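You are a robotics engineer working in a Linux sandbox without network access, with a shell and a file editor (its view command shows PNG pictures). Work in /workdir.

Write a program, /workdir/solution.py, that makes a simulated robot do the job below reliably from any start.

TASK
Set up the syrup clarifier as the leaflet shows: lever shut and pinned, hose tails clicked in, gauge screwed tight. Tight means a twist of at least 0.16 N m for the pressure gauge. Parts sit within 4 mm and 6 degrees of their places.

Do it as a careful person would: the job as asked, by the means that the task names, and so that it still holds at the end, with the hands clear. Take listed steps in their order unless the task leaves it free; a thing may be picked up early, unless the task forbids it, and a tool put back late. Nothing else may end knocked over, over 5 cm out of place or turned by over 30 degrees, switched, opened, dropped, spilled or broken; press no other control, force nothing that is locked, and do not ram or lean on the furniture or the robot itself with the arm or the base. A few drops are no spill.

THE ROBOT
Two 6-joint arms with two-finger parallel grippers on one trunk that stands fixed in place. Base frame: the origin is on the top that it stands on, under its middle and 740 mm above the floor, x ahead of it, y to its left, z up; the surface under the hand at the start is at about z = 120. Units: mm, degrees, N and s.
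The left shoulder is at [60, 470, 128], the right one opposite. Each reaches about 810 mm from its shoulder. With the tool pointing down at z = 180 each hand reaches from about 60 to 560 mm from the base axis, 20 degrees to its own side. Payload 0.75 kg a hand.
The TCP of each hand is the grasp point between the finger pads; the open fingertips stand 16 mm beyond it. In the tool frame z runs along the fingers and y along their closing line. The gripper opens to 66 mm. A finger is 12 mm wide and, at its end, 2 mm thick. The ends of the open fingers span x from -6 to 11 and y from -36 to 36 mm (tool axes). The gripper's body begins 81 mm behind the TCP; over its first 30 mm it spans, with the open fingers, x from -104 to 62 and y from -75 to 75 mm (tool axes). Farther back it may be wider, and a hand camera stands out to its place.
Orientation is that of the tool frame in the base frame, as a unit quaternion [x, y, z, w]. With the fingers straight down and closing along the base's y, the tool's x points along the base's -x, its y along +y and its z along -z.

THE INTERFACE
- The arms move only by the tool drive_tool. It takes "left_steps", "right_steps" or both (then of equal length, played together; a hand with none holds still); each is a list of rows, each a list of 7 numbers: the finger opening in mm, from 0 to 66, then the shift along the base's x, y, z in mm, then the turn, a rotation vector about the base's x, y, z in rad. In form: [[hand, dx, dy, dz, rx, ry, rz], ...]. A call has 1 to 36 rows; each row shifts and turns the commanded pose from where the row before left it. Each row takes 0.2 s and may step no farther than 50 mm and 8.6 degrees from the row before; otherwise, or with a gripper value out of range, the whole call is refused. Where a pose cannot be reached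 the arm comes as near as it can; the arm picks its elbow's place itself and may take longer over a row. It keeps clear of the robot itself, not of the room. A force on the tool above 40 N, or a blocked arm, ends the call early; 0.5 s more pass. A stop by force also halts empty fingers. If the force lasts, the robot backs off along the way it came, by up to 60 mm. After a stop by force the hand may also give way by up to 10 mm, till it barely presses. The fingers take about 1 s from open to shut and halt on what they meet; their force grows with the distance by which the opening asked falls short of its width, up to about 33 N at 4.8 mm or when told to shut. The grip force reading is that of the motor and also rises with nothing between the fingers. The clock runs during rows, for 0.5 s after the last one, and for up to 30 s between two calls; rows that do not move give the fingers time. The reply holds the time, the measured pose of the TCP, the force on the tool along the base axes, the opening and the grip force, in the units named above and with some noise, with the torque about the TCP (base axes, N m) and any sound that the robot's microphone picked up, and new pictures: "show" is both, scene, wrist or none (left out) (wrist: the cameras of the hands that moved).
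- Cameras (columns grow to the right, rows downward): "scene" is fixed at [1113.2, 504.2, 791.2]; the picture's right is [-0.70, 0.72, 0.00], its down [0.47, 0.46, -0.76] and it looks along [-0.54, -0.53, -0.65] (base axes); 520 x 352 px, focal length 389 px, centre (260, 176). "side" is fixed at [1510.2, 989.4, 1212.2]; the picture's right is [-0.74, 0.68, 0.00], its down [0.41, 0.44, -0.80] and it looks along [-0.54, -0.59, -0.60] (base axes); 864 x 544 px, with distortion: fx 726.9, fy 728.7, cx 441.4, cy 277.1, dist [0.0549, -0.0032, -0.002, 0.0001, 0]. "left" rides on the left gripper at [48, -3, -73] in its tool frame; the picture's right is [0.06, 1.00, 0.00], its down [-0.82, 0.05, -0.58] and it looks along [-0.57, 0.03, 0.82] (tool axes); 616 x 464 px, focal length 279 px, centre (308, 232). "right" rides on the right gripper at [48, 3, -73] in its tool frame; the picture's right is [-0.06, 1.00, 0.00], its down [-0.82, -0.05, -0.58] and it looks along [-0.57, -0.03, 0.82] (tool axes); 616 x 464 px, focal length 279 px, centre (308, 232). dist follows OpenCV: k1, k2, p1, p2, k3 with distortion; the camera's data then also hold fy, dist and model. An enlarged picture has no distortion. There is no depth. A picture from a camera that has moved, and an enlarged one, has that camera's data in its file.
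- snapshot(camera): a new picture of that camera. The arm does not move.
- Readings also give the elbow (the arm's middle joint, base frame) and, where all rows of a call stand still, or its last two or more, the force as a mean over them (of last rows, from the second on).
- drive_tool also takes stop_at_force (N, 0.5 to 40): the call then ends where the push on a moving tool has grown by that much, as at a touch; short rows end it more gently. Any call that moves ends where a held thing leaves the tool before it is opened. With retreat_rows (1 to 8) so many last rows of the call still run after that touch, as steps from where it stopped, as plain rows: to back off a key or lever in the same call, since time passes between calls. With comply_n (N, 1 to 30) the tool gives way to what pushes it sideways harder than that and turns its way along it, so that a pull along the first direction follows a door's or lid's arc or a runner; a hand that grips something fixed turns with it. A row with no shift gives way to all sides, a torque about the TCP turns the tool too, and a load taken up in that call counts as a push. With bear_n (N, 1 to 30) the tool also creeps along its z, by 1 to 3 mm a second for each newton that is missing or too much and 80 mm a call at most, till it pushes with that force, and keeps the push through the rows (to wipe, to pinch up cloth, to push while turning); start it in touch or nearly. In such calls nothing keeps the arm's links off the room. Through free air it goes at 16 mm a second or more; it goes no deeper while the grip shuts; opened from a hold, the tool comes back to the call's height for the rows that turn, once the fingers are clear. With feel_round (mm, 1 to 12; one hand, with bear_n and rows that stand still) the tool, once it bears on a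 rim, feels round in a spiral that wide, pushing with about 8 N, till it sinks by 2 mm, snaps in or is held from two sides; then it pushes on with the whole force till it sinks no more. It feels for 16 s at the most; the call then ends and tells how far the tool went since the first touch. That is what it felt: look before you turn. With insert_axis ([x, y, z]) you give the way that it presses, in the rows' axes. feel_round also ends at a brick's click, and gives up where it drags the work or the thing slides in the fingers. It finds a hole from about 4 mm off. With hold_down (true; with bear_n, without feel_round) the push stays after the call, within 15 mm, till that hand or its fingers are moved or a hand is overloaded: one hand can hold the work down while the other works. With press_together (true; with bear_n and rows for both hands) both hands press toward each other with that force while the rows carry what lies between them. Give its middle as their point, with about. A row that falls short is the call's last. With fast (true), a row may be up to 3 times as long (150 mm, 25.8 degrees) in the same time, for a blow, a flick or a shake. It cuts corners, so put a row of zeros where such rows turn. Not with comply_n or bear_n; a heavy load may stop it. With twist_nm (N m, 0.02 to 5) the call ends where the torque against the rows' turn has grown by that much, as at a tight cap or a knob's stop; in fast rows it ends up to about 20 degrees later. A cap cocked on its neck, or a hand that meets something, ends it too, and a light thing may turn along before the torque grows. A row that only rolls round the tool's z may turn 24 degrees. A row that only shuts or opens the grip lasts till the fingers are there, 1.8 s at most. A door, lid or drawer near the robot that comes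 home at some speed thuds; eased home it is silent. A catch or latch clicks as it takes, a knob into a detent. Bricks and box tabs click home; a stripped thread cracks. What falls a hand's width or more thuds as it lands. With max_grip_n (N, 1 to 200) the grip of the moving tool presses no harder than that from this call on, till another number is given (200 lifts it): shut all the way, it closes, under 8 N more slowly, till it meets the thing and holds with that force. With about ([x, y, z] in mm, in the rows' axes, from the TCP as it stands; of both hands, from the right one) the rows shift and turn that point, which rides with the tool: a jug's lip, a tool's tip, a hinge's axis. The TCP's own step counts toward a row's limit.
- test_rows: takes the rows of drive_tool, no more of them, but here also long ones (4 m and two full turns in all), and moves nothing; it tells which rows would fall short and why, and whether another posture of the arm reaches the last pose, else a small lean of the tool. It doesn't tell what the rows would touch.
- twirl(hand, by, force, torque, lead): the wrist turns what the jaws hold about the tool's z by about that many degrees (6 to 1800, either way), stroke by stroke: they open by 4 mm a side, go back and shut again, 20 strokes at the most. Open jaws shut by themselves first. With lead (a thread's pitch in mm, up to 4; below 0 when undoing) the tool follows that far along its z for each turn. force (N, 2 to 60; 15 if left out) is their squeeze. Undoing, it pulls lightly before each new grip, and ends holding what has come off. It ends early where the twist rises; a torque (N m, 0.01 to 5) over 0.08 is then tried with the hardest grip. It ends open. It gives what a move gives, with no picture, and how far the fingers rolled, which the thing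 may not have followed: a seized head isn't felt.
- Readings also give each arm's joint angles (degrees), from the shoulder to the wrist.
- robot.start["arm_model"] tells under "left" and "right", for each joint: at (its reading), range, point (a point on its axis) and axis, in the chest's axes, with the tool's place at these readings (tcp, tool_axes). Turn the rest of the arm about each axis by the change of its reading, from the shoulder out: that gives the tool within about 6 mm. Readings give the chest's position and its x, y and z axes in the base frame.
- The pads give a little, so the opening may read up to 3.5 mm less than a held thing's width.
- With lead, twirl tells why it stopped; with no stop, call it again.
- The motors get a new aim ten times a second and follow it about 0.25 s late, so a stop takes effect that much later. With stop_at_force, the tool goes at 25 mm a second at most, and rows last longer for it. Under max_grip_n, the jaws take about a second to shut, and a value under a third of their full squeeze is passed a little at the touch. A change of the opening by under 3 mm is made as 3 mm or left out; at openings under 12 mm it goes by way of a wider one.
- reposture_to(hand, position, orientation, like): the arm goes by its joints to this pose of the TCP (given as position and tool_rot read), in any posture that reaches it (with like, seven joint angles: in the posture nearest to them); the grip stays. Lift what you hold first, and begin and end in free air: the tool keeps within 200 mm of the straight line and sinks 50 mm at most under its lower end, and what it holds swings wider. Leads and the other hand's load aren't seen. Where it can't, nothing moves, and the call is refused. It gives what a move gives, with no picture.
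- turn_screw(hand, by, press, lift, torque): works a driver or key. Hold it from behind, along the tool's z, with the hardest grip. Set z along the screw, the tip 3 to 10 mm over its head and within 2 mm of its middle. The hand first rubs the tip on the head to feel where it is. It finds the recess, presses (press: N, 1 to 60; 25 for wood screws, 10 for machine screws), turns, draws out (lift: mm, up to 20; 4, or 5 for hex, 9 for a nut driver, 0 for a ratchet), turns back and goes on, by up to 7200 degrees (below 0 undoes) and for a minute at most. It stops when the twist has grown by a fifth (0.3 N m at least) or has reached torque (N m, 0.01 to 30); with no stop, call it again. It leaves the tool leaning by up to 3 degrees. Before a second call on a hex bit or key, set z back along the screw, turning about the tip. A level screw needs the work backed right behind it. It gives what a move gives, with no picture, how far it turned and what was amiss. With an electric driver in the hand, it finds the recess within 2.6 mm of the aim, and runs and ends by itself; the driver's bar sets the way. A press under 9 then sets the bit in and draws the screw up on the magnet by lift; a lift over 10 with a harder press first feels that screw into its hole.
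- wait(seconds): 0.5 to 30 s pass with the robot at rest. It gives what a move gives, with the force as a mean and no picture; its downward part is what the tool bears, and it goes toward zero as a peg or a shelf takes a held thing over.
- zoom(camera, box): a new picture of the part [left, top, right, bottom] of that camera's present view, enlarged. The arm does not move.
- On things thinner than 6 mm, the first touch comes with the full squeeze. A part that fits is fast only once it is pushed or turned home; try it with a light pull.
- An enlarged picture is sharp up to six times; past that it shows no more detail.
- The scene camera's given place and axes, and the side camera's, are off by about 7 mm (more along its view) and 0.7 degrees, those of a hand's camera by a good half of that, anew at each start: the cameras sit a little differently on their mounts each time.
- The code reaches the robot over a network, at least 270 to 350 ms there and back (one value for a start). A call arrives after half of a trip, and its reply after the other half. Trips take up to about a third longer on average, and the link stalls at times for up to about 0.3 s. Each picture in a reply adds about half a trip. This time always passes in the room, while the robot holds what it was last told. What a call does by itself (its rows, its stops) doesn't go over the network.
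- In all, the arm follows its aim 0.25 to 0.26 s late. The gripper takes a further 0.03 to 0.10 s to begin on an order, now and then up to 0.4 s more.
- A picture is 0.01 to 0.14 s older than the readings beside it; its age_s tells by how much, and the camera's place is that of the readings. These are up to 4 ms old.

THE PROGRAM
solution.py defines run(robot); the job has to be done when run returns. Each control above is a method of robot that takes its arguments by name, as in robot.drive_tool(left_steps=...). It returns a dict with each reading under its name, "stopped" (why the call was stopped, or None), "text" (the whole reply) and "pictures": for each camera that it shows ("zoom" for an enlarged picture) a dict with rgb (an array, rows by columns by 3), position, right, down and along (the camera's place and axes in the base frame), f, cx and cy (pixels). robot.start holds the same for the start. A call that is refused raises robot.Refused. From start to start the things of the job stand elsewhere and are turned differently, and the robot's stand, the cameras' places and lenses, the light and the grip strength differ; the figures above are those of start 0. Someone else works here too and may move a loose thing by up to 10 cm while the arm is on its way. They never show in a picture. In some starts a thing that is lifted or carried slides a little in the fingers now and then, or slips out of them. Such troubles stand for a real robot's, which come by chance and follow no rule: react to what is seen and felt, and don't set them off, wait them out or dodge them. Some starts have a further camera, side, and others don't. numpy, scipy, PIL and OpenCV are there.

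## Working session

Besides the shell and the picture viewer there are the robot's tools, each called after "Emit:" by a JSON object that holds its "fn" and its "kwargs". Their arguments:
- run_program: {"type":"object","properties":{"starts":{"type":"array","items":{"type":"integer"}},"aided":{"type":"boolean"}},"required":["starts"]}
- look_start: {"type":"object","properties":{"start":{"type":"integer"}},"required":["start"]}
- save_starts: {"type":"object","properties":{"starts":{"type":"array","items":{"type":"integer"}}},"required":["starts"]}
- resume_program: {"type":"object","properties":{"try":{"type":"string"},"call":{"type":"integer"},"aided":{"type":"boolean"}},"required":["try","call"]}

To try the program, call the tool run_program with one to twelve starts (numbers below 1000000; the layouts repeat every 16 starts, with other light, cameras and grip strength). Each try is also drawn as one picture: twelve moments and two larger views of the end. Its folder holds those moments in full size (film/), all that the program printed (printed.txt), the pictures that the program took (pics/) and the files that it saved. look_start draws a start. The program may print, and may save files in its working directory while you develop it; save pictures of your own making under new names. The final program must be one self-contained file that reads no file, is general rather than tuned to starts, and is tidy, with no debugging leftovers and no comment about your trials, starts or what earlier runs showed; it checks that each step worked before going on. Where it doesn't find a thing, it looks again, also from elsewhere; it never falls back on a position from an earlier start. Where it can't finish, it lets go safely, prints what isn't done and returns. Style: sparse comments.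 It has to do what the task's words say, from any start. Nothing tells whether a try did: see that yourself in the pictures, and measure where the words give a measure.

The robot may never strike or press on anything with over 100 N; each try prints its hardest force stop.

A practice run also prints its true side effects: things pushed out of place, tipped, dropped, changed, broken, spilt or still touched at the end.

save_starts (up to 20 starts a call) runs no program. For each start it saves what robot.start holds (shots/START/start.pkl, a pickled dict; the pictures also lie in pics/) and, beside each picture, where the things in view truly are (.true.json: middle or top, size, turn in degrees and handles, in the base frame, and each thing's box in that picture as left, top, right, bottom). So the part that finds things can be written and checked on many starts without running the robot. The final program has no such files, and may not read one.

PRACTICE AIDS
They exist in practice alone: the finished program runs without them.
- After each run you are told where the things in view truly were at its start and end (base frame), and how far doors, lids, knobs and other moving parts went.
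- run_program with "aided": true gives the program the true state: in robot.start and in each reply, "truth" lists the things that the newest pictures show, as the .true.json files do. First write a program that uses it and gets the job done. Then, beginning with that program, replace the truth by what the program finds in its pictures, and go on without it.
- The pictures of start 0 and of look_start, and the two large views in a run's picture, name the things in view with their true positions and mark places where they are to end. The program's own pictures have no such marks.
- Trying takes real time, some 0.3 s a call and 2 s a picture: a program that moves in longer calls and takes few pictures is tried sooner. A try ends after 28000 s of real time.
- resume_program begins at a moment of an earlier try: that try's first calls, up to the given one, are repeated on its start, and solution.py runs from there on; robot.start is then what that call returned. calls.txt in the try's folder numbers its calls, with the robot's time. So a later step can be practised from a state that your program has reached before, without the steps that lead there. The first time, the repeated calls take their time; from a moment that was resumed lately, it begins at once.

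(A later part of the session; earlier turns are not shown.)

Emit:
{"fn": "run_program", "kwargs": {"starts": [48,49,50,51,52,53,54,55,56,57,58,59]}}

```text
start 48: the program ran to its end; ended at 1091 s after 565 calls; force stops 0; side effects: none; picture: runs/035_start48/film.png
truly, at the start (base frame, mm): syrup clarifier middle [540.0, 5.0, 71.0], turned 90.0 degrees; filter pad middle [560.0, -177.0, 80.0], turned 90.0 degrees; hollow frame middle [560.0, -344.0, 80.0], turned 90.0 degrees; filter pad middle [560.0, -210.0, 80.0], turned 90.0 degrees; ribbed plate middle [560.0, -378.0, 80.0], turned 90.0 degrees; filter pad middle [560.0, -244.0, 80.0], turned 90.0 degrees; hollow frame middle [560.0, -311.0, 80.0], turned 90.0 degrees; filter pad middle [560.0, -277.0, 80.0], turned 90.0 degrees; end plate middle [560.0, -411.0, 80.0], turned 90.0 degrees; drip pan middle [501.0, 220.0, 31.0], turned 44.0 degrees; lock pin middle [622.0, 363.0, 19.0], turned -98.0 degrees; hose tail middle [602.0, 332.0, 53.0], turned 75.0 degrees; hose tail middle [553.0, 345.0, 53.0], turned 75.0 degrees; pressure gauge middle [496.0, 361.0, 65.0], turned 75.0 degrees; lamp battery middle [320.0, -720.0, 141.0], turned 94.0 degrees; clarifier leaflet middle [251.0, 121.0, 133.0], turned 87.0 degrees
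truly, at the end (base frame, mm): syrup clarifier middle [472.0, 7.0, 71.0], turned 112.0 degrees; filter pad middle [448.0, 33.0, 91.0], turned 111.0 degrees; hollow frame middle [451.0, 22.0, 91.0], turned 112.0 degrees; filter pad middle [455.0, 13.0, 91.0], turned 112.0 degrees; ribbed plate middle [457.0, 7.0, 91.0], turned 112.0 degrees; filter pad middle [460.0, 0.0, 91.0], turned 112.0 degrees; hollow frame middle [465.0, -8.0, 91.0], turned 112.0 degrees; filter pad middle [468.0, -18.0, 91.0], turned 112.0 degrees; end plate middle [443.0, 41.0, 91.0], turned 111.0 degrees; drip pan middle [476.0, 20.0, 26.0], turned 110.0 degrees; lock pin middle [622.0, 363.0, 19.0], turned -98.0 degrees; hose tail middle [602.0, 332.0, 53.0], turned 75.0 degrees; hose tail middle [553.0, 345.0, 53.0], turned 75.0 degrees; pressure gauge middle [496.0, 361.0, 65.0], turned 75.0 degrees; lamp battery middle [320.0, -720.0, 141.0], turned 94.0 degrees; lamp battery middle [320.0, -800.0, 141.0], turned 97.0 degrees
truly, parts that move: cam lever turns from 0 (shut) to 120 (open) degrees: 0 at the start, 0 to 120 on the way, 119.3 at the end
While pinning the lever: the left hand finds no place to look from.
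While pinning the lever: the left hand finds no place to look from.
While pinning the lever: the left hand finds no place to look from.
While pinning the lever: the left hand finds no place to look from.
While pinning the lever: the left hand finds no place to look from.
While pinning the lever: the left hand finds no place to look from.
Not done: pinning the lever; clicking the red tail in; clicking the blue tail in; setting the gauge in; screwing the gauge tight

start 49: the program ran to its end; ended at 1467 s after 763 calls; force stops 0; side effects: none; picture: runs/035_start49/film.png
truly, at the start (base frame, mm): syrup clarifier middle [536.0, 46.0, 71.0], turned 167.0 degrees; filter pad middle [536.0, -158.0, 80.0], turned 86.0 degrees; hollow frame middle [525.0, -325.0, 80.0], turned 86.0 degrees; filter pad middle [534.0, -192.0, 80.0], turned 86.0 degrees; ribbed plate middle [523.0, -359.0, 80.0], turned 86.0 degrees; filter pad middle [532.0, -225.0, 80.0], turned 86.0 degrees; hollow frame middle [527.0, -292.0, 80.0], turned 86.0 degrees; filter pad middle [529.0, -259.0, 80.0], turned 86.0 degrees; end plate middle [520.0, -392.0, 80.0], turned 86.0 degrees; drip pan middle [538.0, 240.0, 31.0], turned -79.0 degrees; lock pin middle [682.0, 353.0, 12.0], turned 33.0 degrees; hose tail middle [596.0, 349.0, 53.0], turned 92.0 degrees; hose tail middle [546.0, 347.0, 53.0], turned 92.0 degrees; pressure gauge middle [486.0, 345.0, 65.0], turned 92.0 degrees; lamp battery middle [320.0, -720.0, 141.0], turned 94.0 degrees; lamp battery middle [320.0, -800.0, 141.0], turned 97.0 degrees
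truly, at the end (base frame, mm): syrup clarifier middle [426.0, 9.0, 71.0], turned 110.0 degrees; filter pad middle [405.0, 36.0, 91.0], turned 109.0 degrees; hollow frame middle [407.0, 26.0, 91.0], turned 110.0 degrees; filter pad middle [409.0, 16.0, 91.0], turned 110.0 degrees; ribbed plate middle [411.0, 9.0, 91.0], turned 110.0 degrees; filter pad middle [415.0, 3.0, 91.0], turned 110.0 degrees; hollow frame middle [418.0, -6.0, 91.0], turned 110.0 degrees; filter pad middle [420.0, -16.0, 91.0], turned 110.0 degrees; end plate middle [398.0, 44.0, 91.0], turned 108.0 degrees; drip pan middle [430.0, 21.0, 26.0], turned 110.0 degrees; lock pin middle [682.0, 353.0, 12.0], turned 33.0 degrees; hose tail middle [596.0, 349.0, 53.0], turned 92.0 degrees; hose tail middle [546.0, 347.0, 53.0], turned 92.0 degrees; pressure gauge middle [486.0, 345.0, 65.0], turned 92.0 degrees; lamp battery middle [320.0, -720.0, 141.0], turned 94.0 degrees; kitchen scale middle [170.0, -780.0, 129.0], turned 180.0 degrees
truly, parts that move: cam lever turns from 0 (shut) to 120 (open) degrees: 0 at the start, 0 to 120 on the way, 119.1 at the end
While bringing the press within reach: the left hand finds no place to look from.
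While hanging the plates: the pad 2 does not go between the rails.
While pinning the lever: the left hand finds no place to look from.
While pinning the lever: the left hand finds no place to look from.
While pinning the lever: the pin is not where it should be.
While pinning the lever: the left hand finds no place to look from.
While pinning the lever: the left hand finds no place to look from.
While pinning the lever: the left hand finds no place to look from.
Not done: pinning the lever; clicking the red tail in; clicking the blue tail in; setting the gauge in; screwing the gauge tight

start 50: the program ran to its end; ended at 1579 s after 793 calls; force stops 0; side effects: none; picture: runs/035_start50/film.png
truly, at the start (base frame, mm): syrup clarifier middle [497.0, 32.0, 71.0], turned -19.0 degrees; filter pad middle [464.0, -169.0, 80.0], turned 98.0 degrees; hollow frame middle [487.0, -335.0, 80.0], turned 98.0 degrees; filter pad middle [468.0, -203.0, 80.0], turned 98.0 degrees; ribbed plate middle [492.0, -368.0, 80.0], turned 98.0 degrees; filter pad middle [473.0, -236.0, 80.0], turned 98.0 degrees; hollow frame middle [482.0, -302.0, 80.0], turned 98.0 degrees; filter pad middle [478.0, -269.0, 80.0], turned 98.0 degrees; end plate middle [496.0, -402.0, 80.0], turned 98.0 degrees; drip pan middle [459.0, 250.0, 31.0], turned -81.0 degrees; lock pin middle [591.0, 286.0, 14.0], turned 81.0 degrees; hose tail middle [519.0, 331.0, 53.0], turned 86.0 degrees; hose tail middle [469.0, 334.0, 53.0], turned 86.0 degrees; pressure gauge middle [409.0, 339.0, 65.0], turned 86.0 degrees; clarifier leaflet middle [225.0, -56.0, 133.0], turned 93.0 degrees; clarifier plate rack middle [480.0, -287.0, 48.0], turned 98.0 degrees
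truly, at the end (base frame, mm): syrup clarifier middle [439.0, 8.0, 71.0], turned 109.0 degrees; filter pad middle [415.0, 35.0, 91.0], turned 109.0 degrees; hollow frame middle [419.0, 24.0, 91.0], turned 109.0 degrees; filter pad middle [422.0, 15.0, 91.0], turned 109.0 degrees; ribbed plate middle [424.0, 8.0, 91.0], turned 109.0 degrees; filter pad middle [427.0, 2.0, 91.0], turned 109.0 degrees; hollow frame middle [432.0, -7.0, 91.0], turned 109.0 degrees; filter pad middle [433.0, -17.0, 91.0], turned 109.0 degrees; end plate middle [412.0, 44.0, 91.0], turned 108.0 degrees; drip pan middle [444.0, 22.0, 26.0], turned 107.0 degrees; lock pin middle [435.0, 91.0, 136.0], turned 52.0 degrees; hose tail middle [531.0, 432.0, 10.0], turned -125.0 degrees; hose tail middle [469.0, 334.0, 53.0], turned 86.0 degrees; pressure gauge middle [409.0, 339.0, 65.0], turned 86.0 degrees; lamp battery middle [270.0, -720.0, 141.0], turned 94.0 degrees; lamp battery middle [270.0, -800.0, 141.0], turned 97.0 degrees
truly, parts that move: cam lever turns from 0 (shut) to 120 (open) degrees: 0 at the start, 0 to 120 on the way, 119.4 at the end
While clicking the red tail in: the red does not go into its seat.
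While clicking the red tail in: the rack is not to be seen.
While clicking the red tail in: the rack is not to be seen.
While clicking the red tail in: the rack is not to be seen.
While clicking the red tail in: the rack is not to be seen.
While clicking the red tail in: the rack is not to be seen.
Not done: clicking the red tail in; clicking the blue tail in; setting the gauge in; screwing the gauge tight

start 51: the program ran to its end; ended at 1849 s after 985 calls; force stops 0; side effects: none; picture: runs/035_start51/film.png
truly, at the start (base frame, mm): syrup clarifier middle [540.0, -102.0, 71.0], turned 85.0 degrees; filter pad middle [560.0, -277.0, 80.0], turned 90.0 degrees; hollow frame middle [560.0, -444.0, 80.0], turned 90.0 degrees; filter pad middle [560.0, -310.0, 80.0], turned 90.0 degrees; ribbed plate middle [560.0, -478.0, 80.0], turned 90.0 degrees; filter pad middle [560.0, -344.0, 80.0], turned 90.0 degrees; hollow frame middle [560.0, -411.0, 80.0], turned 90.0 degrees; filter pad middle [560.0, -377.0, 80.0], turned 90.0 degrees; end plate middle [560.0, -511.0, 80.0], turned 90.0 degrees; drip pan middle [650.0, 107.0, 31.0], turned 69.0 degrees; lock pin middle [525.0, 139.0, 19.0], turned 118.0 degrees; hose tail middle [582.0, 248.0, 53.0], turned 85.0 degrees; hose tail middle [532.0, 253.0, 53.0], turned 85.0 degrees; pressure gauge middle [473.0, 258.0, 65.0], turned 85.0 degrees; lamp battery middle [320.0, -820.0, 141.0], turned 94.0 degrees; lamp battery middle [320.0, -900.0, 141.0], turned 97.0 degrees
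truly, at the end (base frame, mm): syrup clarifier middle [431.0, -45.0, 71.0], turned 70.0 degrees; filter pad middle [432.0, -10.0, 91.0], turned 70.0 degrees; hollow frame middle [428.0, -20.0, 91.0], turned 70.0 degrees; filter pad middle [423.0, -29.0, 91.0], turned 70.0 degrees; ribbed plate middle [420.0, -35.0, 91.0], turned 70.0 degrees; filter pad middle [418.0, -42.0, 91.0], turned 70.0 degrees; hollow frame middle [415.0, -52.0, 91.0], turned 70.0 degrees; filter pad middle [411.0, -61.0, 91.0], turned 70.0 degrees; end plate middle [432.0, 0.0, 91.0], turned 69.0 degrees; drip pan middle [444.0, -35.0, 26.0], turned 70.0 degrees; lock pin middle [480.0, 21.0, 136.0], turned -50.0 degrees; hose tail middle [452.0, -96.0, 154.0], turned 114.0 degrees; hose tail middle [358.0, -62.0, 154.0], turned 130.0 degrees; pressure gauge middle [388.0, -128.0, 163.0], turned 89.0 degrees; clarifier plate rack middle [558.0, -396.0, 48.0], turned 89.0 degrees; lamp battery middle [320.0, -820.0, 141.0], turned 94.0 degrees
truly, parts that move: cam lever turns from 0 (shut) to 120 (open) degrees: 0 at the start, 0 to 120 on the way, 120 at the end

start 52: the program ran to its end; ended at 988 s after 356 calls; force stops 0; side effects: none; picture: runs/035_start52/film.png
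truly, at the start (base frame, mm): syrup clarifier middle [513.0, -52.0, 71.0], turned 94.0 degrees; filter pad middle [539.0, -233.0, 80.0], turned 96.0 degrees; hollow frame middle [556.0, -399.0, 80.0], turned 96.0 degrees; filter pad middle [542.0, -266.0, 80.0], turned 96.0 degrees; ribbed plate middle [559.0, -433.0, 80.0], turned 96.0 degrees; filter pad middle [546.0, -299.0, 80.0], turned 96.0 degrees; hollow frame middle [553.0, -366.0, 80.0], turned 96.0 degrees; filter pad middle [549.0, -333.0, 80.0], turned 96.0 degrees; end plate middle [563.0, -466.0, 80.0], turned 96.0 degrees; drip pan middle [506.0, 162.0, 31.0], turned -123.0 degrees; lock pin middle [637.0, 345.0, 21.0], turned -139.0 degrees; hose tail middle [595.0, 295.0, 53.0], turned 90.0 degrees; hose tail middle [545.0, 295.0, 53.0], turned 90.0 degrees; pressure gauge middle [485.0, 295.0, 65.0], turned 90.0 degrees; lamp battery middle [320.0, -770.0, 141.0], turned 94.0 degrees; clarifier leaflet middle [236.0, 54.0, 133.0], turned 81.0 degrees
truly, at the end (base frame, mm): syrup clarifier middle [462.0, -6.0, 71.0], turned 112.0 degrees; filter pad middle [539.0, -233.0, 80.0], turned 96.0 degrees; hollow frame middle [556.0, -399.0, 80.0], turned 96.0 degrees; filter pad middle [542.0, -266.0, 80.0], turned 96.0 degrees; ribbed plate middle [559.0, -433.0, 80.0], turned 96.0 degrees; filter pad middle [546.0, -299.0, 80.0], turned 96.0 degrees; hollow frame middle [553.0, -366.0, 80.0], turned 96.0 degrees; filter pad middle [549.0, -333.0, 80.0], turned 96.0 degrees; end plate middle [563.0, -466.0, 80.0], turned 96.0 degrees; drip pan middle [557.0, 81.0, 29.0], turned 130.0 degrees; lock pin middle [534.0, 480.0, 8.0], turned 60.0 degrees; hose tail middle [595.0, 295.0, 53.0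], turned 90.0 degrees; hose tail middle [545.0, 295.0, 53.0], turned 90.0 degrees; pressure gauge middle [485.0, 295.0, 65.0], turned 90.0 degrees; lamp battery middle [320.0, -770.0, 141.0], turned 94.0 degrees; clarifier plate rack middle [551.0, -351.0, 48.0], turned 96.0 degrees
truly, parts that move: cam lever turns from 0 (shut) to 120 (open) degrees: 0 at the start, 0 to 0 on the way, 0 at the end
While sliding the drip pan in: the pan is not where it should be.
While sliding the drip pan in: the left hand finds no place to look from.
While sliding the drip pan in: the pan is not to be found.
While sliding the drip pan in: the left hand finds no place to look from.
While sliding the drip pan in: the pan is not to be found.
While sliding the drip pan in: the pan is not to be found.
Not done: sliding the drip pan in; hanging the plates; shutting the lever; pinning the lever; clicking the red tail in; clicking the blue tail in; setting the gauge in; screwing the gauge tight

start 53: the program ran to its end; ended at 1896 s after 980 calls; force stops 2, the hardest at 48 N; side effects: fp gauge is still touched; picture: runs/035_start53/film.png
truly, at the start (base frame, mm): syrup clarifier middle [468.0, 4.0, 71.0], turned 89.0 degrees; filter pad middle [504.0, -180.0, 80.0], turned 87.0 degrees; hollow frame middle [495.0, -348.0, 80.0], turned 87.0 degrees; filter pad middle [502.0, -214.0, 80.0], turned 87.0 degrees; ribbed plate middle [493.0, -381.0, 80.0], turned 87.0 degrees; filter pad middle [500.0, -247.0, 80.0], turned 87.0 degrees; hollow frame middle [497.0, -314.0, 80.0], turned 87.0 degrees; filter pad middle [499.0, -281.0, 80.0], turned 87.0 degrees; end plate middle [491.0, -414.0, 80.0], turned 87.0 degrees; drip pan middle [559.0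, 229.0, 30.0], turned 73.0 degrees; lock pin middle [386.0, 269.0, 19.0], turned 163.0 degrees; hose tail middle [481.0, 374.0, 53.0], turned 88.0 degrees; hose tail middle [431.0, 376.0, 53.0], turned 88.0 degrees; pressure gauge middle [371.0, 379.0, 65.0], turned 88.0 degrees; lamp battery middle [270.0, -720.0, 141.0], turned 94.0 degrees; lamp battery middle [270.0, -800.0, 141.0], turned 97.0 degrees
truly, at the end (base frame, mm): syrup clarifier middle [426.0, 10.0, 71.0], turned 108.0 degrees; filter pad middle [405.0, 38.0, 91.0], turned 108.0 degrees; hollow frame middle [405.0, 27.0, 91.0], turned 108.0 degrees; filter pad middle [410.0, 18.0, 91.0], turned 108.0 degrees; ribbed plate middle [412.0, 11.0, 91.0], turned 108.0 degrees; filter pad middle [413.0, 4.0, 91.0], turned 108.0 degrees; hollow frame middle [418.0, -5.0, 91.0], turned 108.0 degrees; filter pad middle [419.0, -15.0, 91.0], turned 108.0 degrees; end plate middle [399.0, 46.0, 91.0], turned 107.0 degrees; drip pan middle [430.0, 22.0, 26.0], turned 108.0 degrees; lock pin middle [423.0, 93.0, 136.0], turned 11.0 degrees; hose tail middle [474.0, -17.0, 155.0], turned -61.0 degrees; hose tail middle [379.0, -48.0, 154.0], turned -60.0 degrees; pressure gauge middle [513.0, 454.0, 367.0], turned -4.0 degrees; lamp battery middle [270.0, -720.0, 141.0], turned 94.0 degrees; clarifier plate rack middle [497.0, -299.0, 48.0], turned 87.0 degrees
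truly, parts that move: cam lever turns from 0 (shut) to 120 (open) degrees: 0 at the start, 0 to 120 on the way, 119.5 at the end
While clicking the red tail in: the red is not home.
While setting the gauge in: the gauge is not where it should be.
While setting the gauge in: the left hand finds no place to look from.
While setting the gauge in: the left arm was stopped on its way: stopped in row 2 (left hand): the arm was blocked; the commanded pose is now the measured one.
While setting the gauge in: the left hand finds no place to look from.
While setting the gauge in: the left arm was stopped on its way: stopped in row 2 (left hand): the arm was blocked; the commanded pose is now the measured one.
While setting the gauge in: the left hand finds no place to look from.
Not done: setting the gauge in; screwing the gauge tight

start 54: the program ran to its end; ended at 2081 s after 1156 calls; force stops 0; side effects: none; picture: runs/035_start54/film.png
truly, at the start (base frame, mm): syrup clarifier middle [455.0, 23.0, 71.0], turned 68.0 degrees; filter pad middle [496.0, -181.0, 80.0], turned 91.0 degrees; hollow frame middle [498.0, -349.0, 80.0], turned 91.0 degrees; filter pad middle [496.0, -215.0, 80.0], turned 91.0 degrees; ribbed plate middle [498.0, -382.0, 80.0], turned 91.0 degrees; filter pad middle [497.0, -248.0, 80.0], turned 91.0 degrees; hollow frame middle [498.0, -315.0, 80.0], turned 91.0 degrees; filter pad middle [497.0, -282.0, 80.0], turned 91.0 degrees; end plate middle [499.0, -416.0, 80.0], turned 91.0 degrees; drip pan middle [451.0, 277.0, 31.0], turned -90.0 degrees; lock pin middle [545.0, 190.0, 21.0], turned -4.0 degrees; hose tail middle [545.0, 345.0, 53.0], turned 90.0 degrees; hose tail middle [495.0, 345.0, 53.0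], turned 90.0 degrees; pressure gauge middle [435.0, 345.0, 65.0], turned 90.0 degrees; cam lever middle [475.0, 123.0, 103.0], turned to 0.0 degrees (shut 0.0, open 120.0); clarifier leaflet middle [192.0, 3.0, 133.0], turned 83.0 degrees
truly, at the end (base frame, mm): syrup clarifier middle [426.0, 10.0, 71.0], turned 107.0 degrees; filter pad middle [403.0, 37.0, 91.0], turned 107.0 degrees; hollow frame middle [407.0, 27.0, 91.0], turned 107.0 degrees; filter pad middle [411.0, 18.0, 91.0], turned 107.0 degrees; ribbed plate middle [413.0, 11.0, 91.0], turned 107.0 degrees; filter pad middle [415.0, 4.0, 91.0], turned 107.0 degrees; hollow frame middle [416.0, -6.0, 91.0], turned 107.0 degrees; filter pad middle [421.0, -15.0, 91.0], turned 107.0 degrees; end plate middle [400.0, 46.0, 91.0], turned 106.0 degrees; drip pan middle [431.0, 24.0, 26.0], turned 105.0 degrees; lock pin middle [425.0, 93.0, 136.0], turned 27.0 degrees; hose tail middle [474.0, -18.0, 154.0], turned 128.0 degrees; hose tail middle [378.0, -48.0, 154.0], turned -84.0 degrees; pressure gauge middle [441.0, -83.0, 163.0], turned 157.0 degrees; lamp battery middle [270.0, -720.0, 141.0], turned 94.0 degrees; clarifier plate rack middle [497.0, -300.0, 48.0], turned 90.0 degrees
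truly, parts that move: cam lever turns from 0 (shut) to 120 (open) degrees: 0 at the start, 0 to 120 on the way, 118 at the end
While clicking the blue tail in: the blue does not go into its seat.

start 55: the program ran to its end; ended at 2604 s after 1495 calls; force stops 0; side effects: none; picture: runs/035_start55/film.png
truly, at the start (base frame, mm): syrup clarifier middle [517.0, -41.0, 71.0], turned 87.0 degrees; filter pad middle [557.0, -231.0, 80.0], turned 86.0 degrees; hollow frame middle [544.0, -398.0, 80.0], turned 86.0 degrees; filter pad middle [555.0, -265.0, 80.0], turned 86.0 degrees; ribbed plate middle [542.0, -432.0, 80.0], turned 86.0 degrees; filter pad middle [552.0, -298.0, 80.0], turned 86.0 degrees; hollow frame middle [547.0, -365.0, 80.0], turned 86.0 degrees; filter pad middle [550.0, -331.0, 80.0], turned 86.0 degrees; end plate middle [539.0, -465.0, 80.0], turned 86.0 degrees; drip pan middle [539.0, 157.0, 29.0], turned -88.0 degrees; lock pin middle [468.0, 377.0, 8.0], turned -82.0 degrees; hose tail middle [541.0, 312.0, 53.0], turned 92.0 degrees; hose tail middle [491.0, 310.0, 53.0], turned 92.0 degrees; pressure gauge middle [431.0, 308.0, 65.0], turned 92.0 degrees; lamp battery middle [320.0, -770.0, 141.0], turned 94.0 degrees; lamp battery middle [320.0, -850.0, 141.0], turned 97.0 degrees
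truly, at the end (base frame, mm): syrup clarifier middle [495.0, 12.0, 71.0], turned 113.0 degrees; filter pad middle [470.0, 37.0, 91.0], turned 113.0 degrees; hollow frame middle [474.0, 27.0, 91.0], turned 113.0 degrees; filter pad middle [480.0, 19.0, 91.0], turned 113.0 degrees; ribbed plate middle [482.0, 12.0, 91.0], turned 113.0 degrees; filter pad middle [484.0, 5.0, 91.0], turned 113.0 degrees; hollow frame middle [488.0, -4.0, 91.0], turned 113.0 degrees; filter pad middle [491.0, -13.0, 91.0], turned 113.0 degrees; end plate middle [466.0, 46.0, 91.0], turned 112.0 degrees; drip pan middle [499.0, 26.0, 26.0], turned 112.0 degrees; lock pin middle [486.0, 94.0, 136.0], turned -145.0 degrees; hose tail middle [546.0, -11.0, 154.0], turned 146.0 degrees; hose tail middle [454.0, -50.0, 154.0], turned 143.0 degrees; pressure gauge middle [521.0, -78.0, 163.0], turned 116.0 degrees; lamp battery middle [320.0, -770.0, 141.0], turned 94.0 degrees; clarifier plate rack middle [546.0, -350.0, 48.0], turned 85.0 degrees
truly, parts that move: cam lever turns from 0 (shut) to 120 (open) degrees: 0 at the start, 0 to 120 on the way, 120 at the end; kitchen scale tare button slides from 0 (shut) to 2 (open) mm: -0 at the start, -0 to -0 on the way, -0 at the end
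While hanging the plates: the frame 4 does not go between the rails.
While hanging the plates: the frame 4 does not go between the rails.
While hanging the plates: the frame 4 does not go between the rails.
While hanging the plates: the frame 4 does not go between the rails.
While hanging the plates: the frame 4 does not go between the rails.

start 56: the program ran to its end; ended at 1943 s after 1031 calls; force stops 0; side effects: none; picture: runs/035_start56/film.png
truly, at the start (base frame, mm): syrup clarifier middle [491.0, -40.0, 71.0], turned -93.0 degrees; filter pad middle [537.0, -231.0, 80.0], turned 97.0 degrees; hollow frame middle [558.0, -398.0, 80.0], turned 97.0 degrees; filter pad middle [541.0, -265.0, 80.0], turned 97.0 degrees; ribbed plate middle [563.0, -431.0, 80.0], turned 97.0 degrees; filter pad middle [546.0, -298.0, 80.0], turned 97.0 degrees; hollow frame middle [554.0, -364.0, 80.0], turned 97.0 degrees; filter pad middle [550.0, -331.0, 80.0], turned 97.0 degrees; end plate middle [567.0, -464.0, 80.0], turned 97.0 degrees; drip pan middle [638.0, 140.0, 29.0], turned -93.0 degrees; lock pin middle [672.0, 348.0, 21.0], turned -37.0 degrees; hose tail middle [595.0, 295.0, 53.0], turned 90.0 degrees; hose tail middle [545.0, 295.0, 53.0], turned 90.0 degrees; pressure gauge middle [485.0, 295.0, 65.0], turned 90.0 degrees; lamp battery middle [320.0, -770.0, 141.0], turned 94.0 degrees; lamp battery middle [320.0, -850.0, 141.0], turned 97.0 degrees
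truly, at the end (base frame, mm): syrup clarifier middle [447.0, -14.0, 71.0], turned 108.0 degrees; filter pad middle [426.0, 14.0, 91.0], turned 107.0 degrees; hollow frame middle [427.0, 3.0, 91.0], turned 108.0 degrees; filter pad middle [431.0, -6.0, 91.0], turned 108.0 degrees; ribbed plate middle [432.0, -13.0, 91.0], turned 108.0 degrees; filter pad middle [434.0, -20.0, 91.0], turned 108.0 degrees; hollow frame middle [439.0, -29.0, 91.0], turned 108.0 degrees; filter pad middle [442.0, -38.0, 91.0], turned 108.0 degrees; end plate middle [421.0, 22.0, 91.0], turned 107.0 degrees; drip pan middle [452.0, -1.0, 26.0], turned 107.0 degrees; lock pin middle [445.0, 69.0, 136.0], turned -48.0 degrees; hose tail middle [495.0, -41.0, 154.0], turned 92.0 degrees; hose tail middle [400.0, -72.0, 154.0], turned 136.0 degrees; pressure gauge middle [463.0, -106.0, 163.0], turned 98.0 degrees; lamp battery middle [320.0, -770.0, 141.0], turned 94.0 degrees; kitchen scale tare button middle [115.0, -744.0, 139.0], slid to -0.0 (shut 0.0, open 2.0)
truly, parts that move: cam lever turns from 0 (shut) to 120 (open) degrees: 0 at the start, 0 to 120 on the way, 120 at the end; kitchen scale tare button slides from 0 (shut) to 2 (open) mm: -0 at the start, -0 to -0 on the way, -0 at the end
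While setting the gauge in: the gauge is not where it should be.

start 57: the program ran to its end; ended at 1822 s after 974 calls; force stops 0; side effects: none; picture: runs/035_start57/film.png
truly, at the start (base frame, mm): syrup clarifier middle [534.0, -22.0, 71.0], turned -3.0 degrees; filter pad middle [535.0, -172.0, 80.0], turned 90.0 degrees; hollow frame middle [536.0, -340.0, 80.0], turned 90.0 degrees; filter pad middle [535.0, -206.0, 80.0], turned 90.0 degrees; ribbed plate middle [536.0, -373.0, 80.0], turned 90.0 degrees; filter pad middle [535.0, -239.0, 80.0], turned 90.0 degrees; hollow frame middle [536.0, -306.0, 80.0], turned 90.0 degrees; filter pad middle [536.0, -273.0, 80.0], turned 90.0 degrees; end plate middle [536.0, -407.0, 80.0], turned 90.0 degrees; drip pan middle [501.0, 198.0, 31.0], turned -123.0 degrees; lock pin middle [646.0, 310.0, 21.0], turned -103.0 degrees; hose tail middle [568.0, 343.0, 53.0], turned 90.0 degrees; hose tail middle [518.0, 343.0, 53.0], turned 90.0 degrees; pressure gauge middle [458.0, 343.0, 65.0], turned 90.0 degrees; lamp battery middle [320.0, -720.0, 141.0], turned 94.0 degrees; lamp battery middle [320.0, -800.0, 141.0], turned 97.0 degrees
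truly, at the end (base frame, mm): syrup clarifier middle [471.0, 15.0, 71.0], turned 108.0 degrees; filter pad middle [451.0, 43.0, 91.0], turned 107.0 degrees; hollow frame middle [454.0, 33.0, 91.0], turned 108.0 degrees; filter pad middle [455.0, 23.0, 91.0], turned 108.0 degrees; ribbed plate middle [457.0, 16.0, 91.0], turned 108.0 degrees; filter pad middle [461.0, 10.0, 91.0], turned 108.0 degrees; hollow frame middle [464.0, 0.0, 91.0], turned 108.0 degrees; filter pad middle [466.0, -10.0, 91.0], turned 108.0 degrees; end plate middle [445.0, 51.0, 91.0], turned 106.0 degrees; drip pan middle [477.0, 29.0, 26.0], turned 106.0 degrees; lock pin middle [470.0, 99.0, 136.0], turned -100.0 degrees; hose tail middle [520.0, -13.0, 154.0], turned 132.0 degrees; hose tail middle [424.0, -43.0, 154.0], turned 145.0 degrees; pressure gauge middle [488.0, -77.0, 163.0], turned 144.0 degrees; lamp battery middle [320.0, -720.0, 141.0], turned 94.0 degrees; clarifier plate rack middle [535.0, -291.0, 48.0], turned 90.0 degrees
truly, parts that move: cam lever turns from 0 (shut) to 120 (open) degrees: 0 at the start, 0 to 120 on the way, 119 at the end

start 58: the program ran to its end; ended at 1916 s after 1095 calls; force stops 1, the hardest at 46 N; side effects: none; picture: runs/035_start58/film.png
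truly, at the start (base frame, mm): syrup clarifier middle [528.0, 4.0, 71.0], turned 166.0 degrees; filter pad middle [511.0, -221.0, 80.0], turned 93.0 degrees; hollow frame middle [521.0, -388.0, 80.0], turned 93.0 degrees; filter pad middle [513.0, -254.0, 80.0], turned 93.0 degrees; ribbed plate middle [523.0, -421.0, 80.0], turned 93.0 degrees; filter pad middle [515.0, -287.0, 80.0], turned 93.0 degrees; hollow frame middle [519.0, -354.0, 80.0], turned 93.0 degrees; filter pad middle [517.0, -321.0, 80.0], turned 93.0 degrees; end plate middle [525.0, -455.0, 80.0], turned 93.0 degrees; drip pan middle [545.0, 210.0, 31.0], turned 79.0 degrees; lock pin middle [516.0, 358.0, 19.0], turned 27.0 degrees; hose tail middle [596.0, 297.0, 53.0], turned 79.0 degrees; hose tail middle [547.0, 307.0, 53.0], turned 79.0 degrees; pressure gauge middle [488.0, 318.0, 65.0], turned 79.0 degrees; lamp battery middle [320.0, -770.0, 141.0], turned 94.0 degrees; lamp battery middle [320.0, -850.0, 141.0], turned 97.0 degrees
truly, at the end (base frame, mm): syrup clarifier middle [451.0, 0.0, 71.0], turned 108.0 degrees; filter pad middle [430.0, 28.0, 91.0], turned 107.0 degrees; hollow frame middle [431.0, 17.0, 91.0], turned 107.0 degrees; filter pad middle [434.0, 7.0, 91.0], turned 107.0 degrees; ribbed plate middle [436.0, 0.0, 91.0], turned 107.0 degrees; filter pad middle [439.0, -6.0, 91.0], turned 107.0 degrees; hollow frame middle [443.0, -16.0, 91.0], turned 107.0 degrees; filter pad middle [445.0, -25.0, 91.0], turned 107.0 degrees; end plate middle [425.0, 36.0, 91.0], turned 106.0 degrees; drip pan middle [456.0, 13.0, 26.0], turned 106.0 degrees; lock pin middle [450.0, 82.0, 136.0], turned 42.0 degrees; hose tail middle [499.0, -28.0, 154.0], turned 119.0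 degrees; hose tail middle [404.0, -58.0, 154.0], turned 111.0 degrees; pressure gauge middle [467.0, -93.0, 163.0], turned 112.0 degrees; lamp battery middle [320.0, -770.0, 141.0], turned 94.0 degrees; clarifier plate rack middle [517.0, -339.0, 48.0], turned 93.0 degrees
truly, parts that move: cam lever turns from 0 (shut) to 120 (open) degrees: 0 at the start, 0 to 120 on the way, 119.8 at the end
While clicking the blue tail in: the blue is not home.

start 59: the program ran to its end; ended at 1742 s after 870 calls; force stops 0; side effects: none; picture: runs/035_start59/film.png
truly, at the start (base frame, mm): syrup clarifier middle [518.0, -18.0, 71.0], turned -172.0 degrees; filter pad middle [545.0, -188.0, 80.0], turned 86.0 degrees; hollow frame middle [532.0, -355.0, 80.0], turned 86.0 degrees; filter pad middle [543.0, -221.0, 80.0], turned 86.0 degrees; ribbed plate middle [530.0, -388.0, 80.0], turned 86.0 degrees; filter pad middle [540.0, -254.0, 80.0], turned 86.0 degrees; hollow frame middle [535.0, -321.0, 80.0], turned 86.0 degrees; filter pad middle [537.0, -288.0, 80.0], turned 86.0 degrees; end plate middle [527.0, -421.0, 80.0], turned 86.0 degrees; drip pan middle [607.0, 174.0, 29.0], turned 90.0 degrees; lock pin middle [445.0, 342.0, 21.0], turned -86.0 degrees; hose tail middle [593.0, 330.0, 53.0], turned 86.0 degrees; hose tail middle [543.0, 334.0, 53.0], turned 86.0 degrees; pressure gauge middle [483.0, 339.0, 65.0], turned 86.0 degrees; lamp battery middle [320.0, -770.0, 141.0], turned 94.0 degrees; kitchen scale tare button middle [115.0, -744.0, 139.0], slid to -0.0 (shut 0.0, open 2.0)
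truly, at the end (base frame, mm): syrup clarifier middle [468.0, 17.0, 71.0], turned 118.0 degrees; filter pad middle [442.0, 40.0, 91.0], turned 118.0 degrees; hollow frame middle [447.0, 31.0, 91.0], turned 118.0 degrees; filter pad middle [452.0, 22.0, 91.0], turned 118.0 degrees; ribbed plate middle [455.0, 16.0, 91.0], turned 118.0 degrees; filter pad middle [458.0, 10.0, 91.0], turned 118.0 degrees; hollow frame middle [462.0, 0.0, 91.0], turned 118.0 degrees; filter pad middle [468.0, -8.0, 91.0], turned 118.0 degrees; end plate middle [436.0, 47.0, 91.0], turned 118.0 degrees; drip pan middle [470.0, 31.0, 26.0], turned 117.0 degrees; lock pin middle [451.0, 98.0, 136.0], turned -138.0 degrees; hose tail middle [520.0, -2.0, 155.0], turned 125.0 degrees; hose tail middle [432.0, -49.0, 154.0], turned 129.0 degrees; pressure gauge middle [206.0, 374.0, 10.0], turned 96.0 degrees; lamp battery middle [320.0, -770.0, 141.0], turned 94.0 degrees; clarifier plate rack middle [534.0, -306.0, 48.0], turned 85.0 degrees
truly, parts that move: kitchen scale tare button slides from 0 (shut) to 2 (open) mm: -0 at the start, -0 to -0 on the way, -0 at the end; cam lever turns from 0 (shut) to 120 (open) degrees: 0 at the start, 0 to 120 on the way, 119.5 at the end
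While setting the gauge in: the gauge is not where it should be.
While setting the gauge in: the left hand finds no grip on the gauge.
While setting the gauge in: the left hand finds no place to look from.
While setting the gauge in: the left hand finds no place to look from.
While setting the gauge in: the left hand finds no place to look from.
While setting the gauge in: the left hand finds no grip on the gauge.
Not done: setting the gauge in; screwing the gauge tight
```

```bash
cd /workdir; for s in 48 49 50 51 52 53 54 55 56 57 58 59; do echo == $s; grep -E "^(DONE|TROUBLE)|SAYS|stopped" runs/035_start$s/trace.txt | grep -v "heard: snap" | cut -c1-170; done
```

```text
== 48
DONE 0 finding the press, the rack and the tray 44 147.0
DONE 1 clearing the table 78 224.0
DONE 2 bringing the press within reach 96 267.4
DONE 3 sliding the drip pan in 137 360.0
DONE 4 hanging the plates 437 841.3
DONE 5 shutting the lever 501 971.7
TROUBLE pinning the lever Trouble('the left hand finds no place to look from') 507 
TROUBLE pinning the lever Trouble('the left hand finds no place to look from') 518 
TROUBLE pinning the lever Trouble('the left hand finds no place to look from') 529 
TROUBLE pinning the lever Trouble('the left hand finds no place to look from') 540 
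TROUBLE pinning the lever Trouble('the left hand finds no place to look from') 551 
TROUBLE pinning the lever Trouble('the left hand finds no place to look from') 562 
== 49
DONE 0 finding the press, the rack and the tray 47 162.1
DONE 1 clearing the table 87 250.2
TROUBLE bringing the press within reach Trouble('the left hand finds no place to look from') 106 
DONE 2 bringing the press within reach 148 422.0
DONE 3 sliding the drip pan in 190 509.1
TROUBLE hanging the plates Trouble('the pad 2 does not go between the rails') 346 
DONE 4 hanging the plates 612 1158.3
DONE 5 shutting the lever 686 1297.4
TROUBLE pinning the lever Trouble('the left hand finds no place to look from') 692 
TROUBLE pinning the lever Trouble('the left hand finds no place to look from') 703 
TROUBLE pinning the lever Trouble('the pin is not where it should be') 720 
TROUBLE pinning the lever Trouble('the left hand finds no place to look from') 738 
TROUBLE pinning the lever Trouble('the left hand finds no place to look from') 749 
TROUBLE pinning the lever Trouble('the left hand finds no place to look from') 760 
== 50
DONE 0 finding the press, the rack and the tray 48 176.5
DONE 1 clearing the table 87 272.2
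DONE 2 bringing the press within reach 142 418.8
DONE 3 sliding the drip pan in 187 516.6
DONE 4 hanging the plates 478 1004.5
DONE 5 shutting the lever 550 1149.9
DONE 6 pinning the lever 654 1334.1
TROUBLE clicking the red tail in Trouble('the red does not go into its seat') 753 
TROUBLE clicking the red tail in Trouble('the rack is not to be seen') 771 
TROUBLE clicking the red tail in Trouble('the rack is not to be seen') 776 
TROUBLE clicking the red tail in Trouble('the rack is not to be seen') 781 
TROUBLE clicking the red tail in Trouble('the rack is not to be seen') 786 
TROUBLE clicking the red tail in Trouble('the rack is not to be seen') 791 
== 51
DONE 0 finding the press, the rack and the tray 39 127.9
DONE 1 clearing the table 76 216.7
DONE 2 bringing the press within reach 146 398.5
DONE 3 sliding the drip pan in 201 509.5
DONE 4 hanging the plates 489 976.5
DONE 5 shutting the lever 565 1126.1
DONE 6 pinning the lever 631 1234.7
DONE 7 clicking the red tail in 727 1420.9
DONE 8 clicking the blue tail in 777 1498.8
DONE 9 setting the gauge in 830 1578.2
DONE 10 screwing the gauge tight 983 1846.4
== 52
DONE 0 finding the press, the rack and the tray 45 144.6
DONE 1 clearing the table 81 230.1
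DONE 2 bringing the press within reach 135 371.2
TROUBLE sliding the drip pan in Trouble('the pan is not where it should be') 168 
TROUBLE sliding the drip pan in Trouble('the left hand finds no place to look from') 198 
TROUBLE sliding the drip pan in Trouble('the pan is not to be found') 242 
TROUBLE sliding the drip pan in Trouble('the left hand finds no place to look from') 267 
TROUBLE sliding the drip pan in Trouble('the pan is not to be found') 310 
TROUBLE sliding the drip pan in Trouble('the pan is not to be found') 353 
== 53
DONE 0 finding the press, the rack and the tray 47 157.2
DONE 1 clearing the table 88 257.0
DONE 2 bringing the press within reach 106 306.4
DONE 3 sliding the drip pan in 148 402.3
DONE 4 hanging the plates 438 872.7
DONE 5 shutting the lever 504 1004.6
DONE 6 pinning the lever 571 1106.6
   call 681 drive_tool {} stopped in row 2 (left hand): the force on the tool passed its limit at 44 N (the readings are from after the stop); the commanded pose is now t
TROUBLE clicking the red tail in Trouble('the red is not home') 686 
   call 791 SAYS heard: pop
DONE 7 clicking the red tail in 794 1454.8
DONE 8 clicking the blue tail in 853 1561.8
TROUBLE setting the gauge in Trouble('the gauge is not where it should be') 869 
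   call 875 drive_tool {} stopped in row 17 (left hand): the force on the tool passed its limit at 48 N (the readings are from after the stop); the commanded pose is now 
TROUBLE setting the gauge in Trouble('the left hand finds no place to look from') 894 
   call 904 drive_tool {} stopped in row 2 (left hand): the arm was blocked; the commanded pose is now the measured one
TROUBLE setting the gauge in Trouble('the left arm was stopped on its way: stopped in row 2 (left hand): the arm was blocked; the commanded pose is now the measured one')
TROUBLE setting the gauge in Trouble('the left hand finds no place to look from') 922 
   call 932 drive_tool {} stopped in row 2 (left hand): the arm was blocked; the commanded pose is now the measured one
TROUBLE setting the gauge in Trouble('the left arm was stopped on its way: stopped in row 2 (left hand): the arm was blocked; the commanded pose is now the measured one')
TROUBLE setting the gauge in Trouble('the left hand finds no place to look from') 969 
== 54
DONE 0 finding the press, the rack and the tray 46 151.3
DONE 1 clearing the table 83 241.6
DONE 2 bringing the press within reach 125 349.1
DONE 3 sliding the drip pan in 168 442.8
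DONE 4 hanging the plates 480 949.4
DONE 5 shutting the lever 550 1086.2
DONE 6 pinning the lever 641 1217.0
DONE 7 clicking the red tail in 702 1311.8
TROUBLE clicking the blue tail in Trouble('the blue does not go into its seat') 802 
DONE 8 clicking the blue tail in 908 1658.5
DONE 9 setting the gauge in 1004 1816.5
DONE 10 screwing the gauge tight 1154 2078.3
== 55
DONE 0 finding the press, the rack and the tray 46 145.4
DONE 1 clearing the table 90 262.4
DONE 2 bringing the press within reach 123 348.0
DONE 3 sliding the drip pan in 163 436.3
TROUBLE hanging the plates Trouble('the frame 4 does not go between the rails') 286 
TROUBLE hanging the plates Trouble('the frame 4 does not go between the rails') 405 
TROUBLE hanging the plates Trouble('the frame 4 does not go between the rails') 522 
TROUBLE hanging the plates Trouble('the frame 4 does not go between the rails') 642 
TROUBLE hanging the plates Trouble('the frame 4 does not go between the rails') 759 
DONE 4 hanging the plates 1049 1848.8
DONE 5 shutting the lever 1115 1982.0
DONE 6 pinning the lever 1177 2071.8
DONE 7 clicking the red tail in 1238 2164.8
DONE 8 clicking the blue tail in 1291 2250.9
DONE 9 setting the gauge in 1343 2331.8
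DONE 10 screwing the gauge tight 1493 2601.0
== 56
DONE 0 finding the press, the rack and the tray 46 150.8
DONE 1 clearing the table 86 258.5
DONE 2 bringing the press within reach 144 412.9
DONE 3 sliding the drip pan in 189 506.4
DONE 4 hanging the plates 485 1000.1
DONE 5 shutting the lever 553 1138.0
DONE 6 pinning the lever 621 1241.5
DONE 7 clicking the red tail in 706 1366.7
DONE 8 clicking the blue tail in 768 1472.4
TROUBLE setting the gauge in Trouble('the gauge is not where it should be') 820 
DONE 9 setting the gauge in 877 1654.6
DONE 10 screwing the gauge tight 1029 1940.0
== 57
DONE 0 finding the press, the rack and the tray 48 172.2
DONE 1 clearing the table 86 270.5
DONE 2 bringing the press within reach 140 411.6
DONE 3 sliding the drip pan in 187 508.4
   call 468 SAYS the right upper arm leant on something, up to 4 N
DONE 4 hanging the plates 475 980.4
DONE 5 shutting the lever 545 1118.9
DONE 6 pinning the lever 599 1211.7
DONE 7 clicking the red tail in 665 1317.1
DONE 8 clicking the blue tail in 726 1410.8
DONE 9 setting the gauge in 824 1554.8
DONE 10 screwing the gauge tight 972 1819.2
== 58
DONE 0 finding the press, the rack and the tray 44 143.8
DONE 1 clearing the table 83 234.7
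DONE 2 bringing the press within reach 118 326.7
DONE 3 sliding the drip pan in 162 419.2
DONE 4 hanging the plates 449 880.4
DONE 5 shutting the lever 521 1018.7
DONE 6 pinning the lever 649 1204.9
DONE 7 clicking the red tail in 780 1376.2
   call 836 drive_tool {} stopped in row 2 (left hand): the force on the tool passed its limit at 46 N (the readings are from after the stop); the commanded pose is now t
TROUBLE clicking the blue tail in Trouble('the blue is not home') 841 
DONE 8 clicking the blue tail in 901 1564.7
DONE 9 setting the gauge in 942 1637.2
DONE 10 screwing the gauge tight 1093 1913.3
== 59
DONE 0 finding the press, the rack and the tray 47 162.7
DONE 1 clearing the table 85 256.4
DONE 2 bringing the press within reach 121 348.7
DONE 3 sliding the drip pan in 163 438.9
DONE 4 hanging the plates 457 916.8
DONE 5 shutting the lever 519 1041.9
DONE 6 pinning the lever 580 1129.9
   call 663 SAYS heard: pop
DONE 7 clicking the red tail in 667 1253.6
DONE 8 clicking the blue tail in 725 1344.9
TROUBLE setting the gauge in Trouble('the gauge is not where it should be') 743 
TROUBLE setting the gauge in Trouble('the left hand finds no grip on the gauge') 776 
TROUBLE setting the gauge in Trouble('the left hand finds no place to look from') 782 
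TROUBLE setting the gauge in Trouble('the left hand finds no place to look from') 833 
TROUBLE setting the gauge in Trouble('the left hand finds no place to look from') 848 
TROUBLE setting the gauge in Trouble('the left hand finds no grip on the gauge') 867 
```

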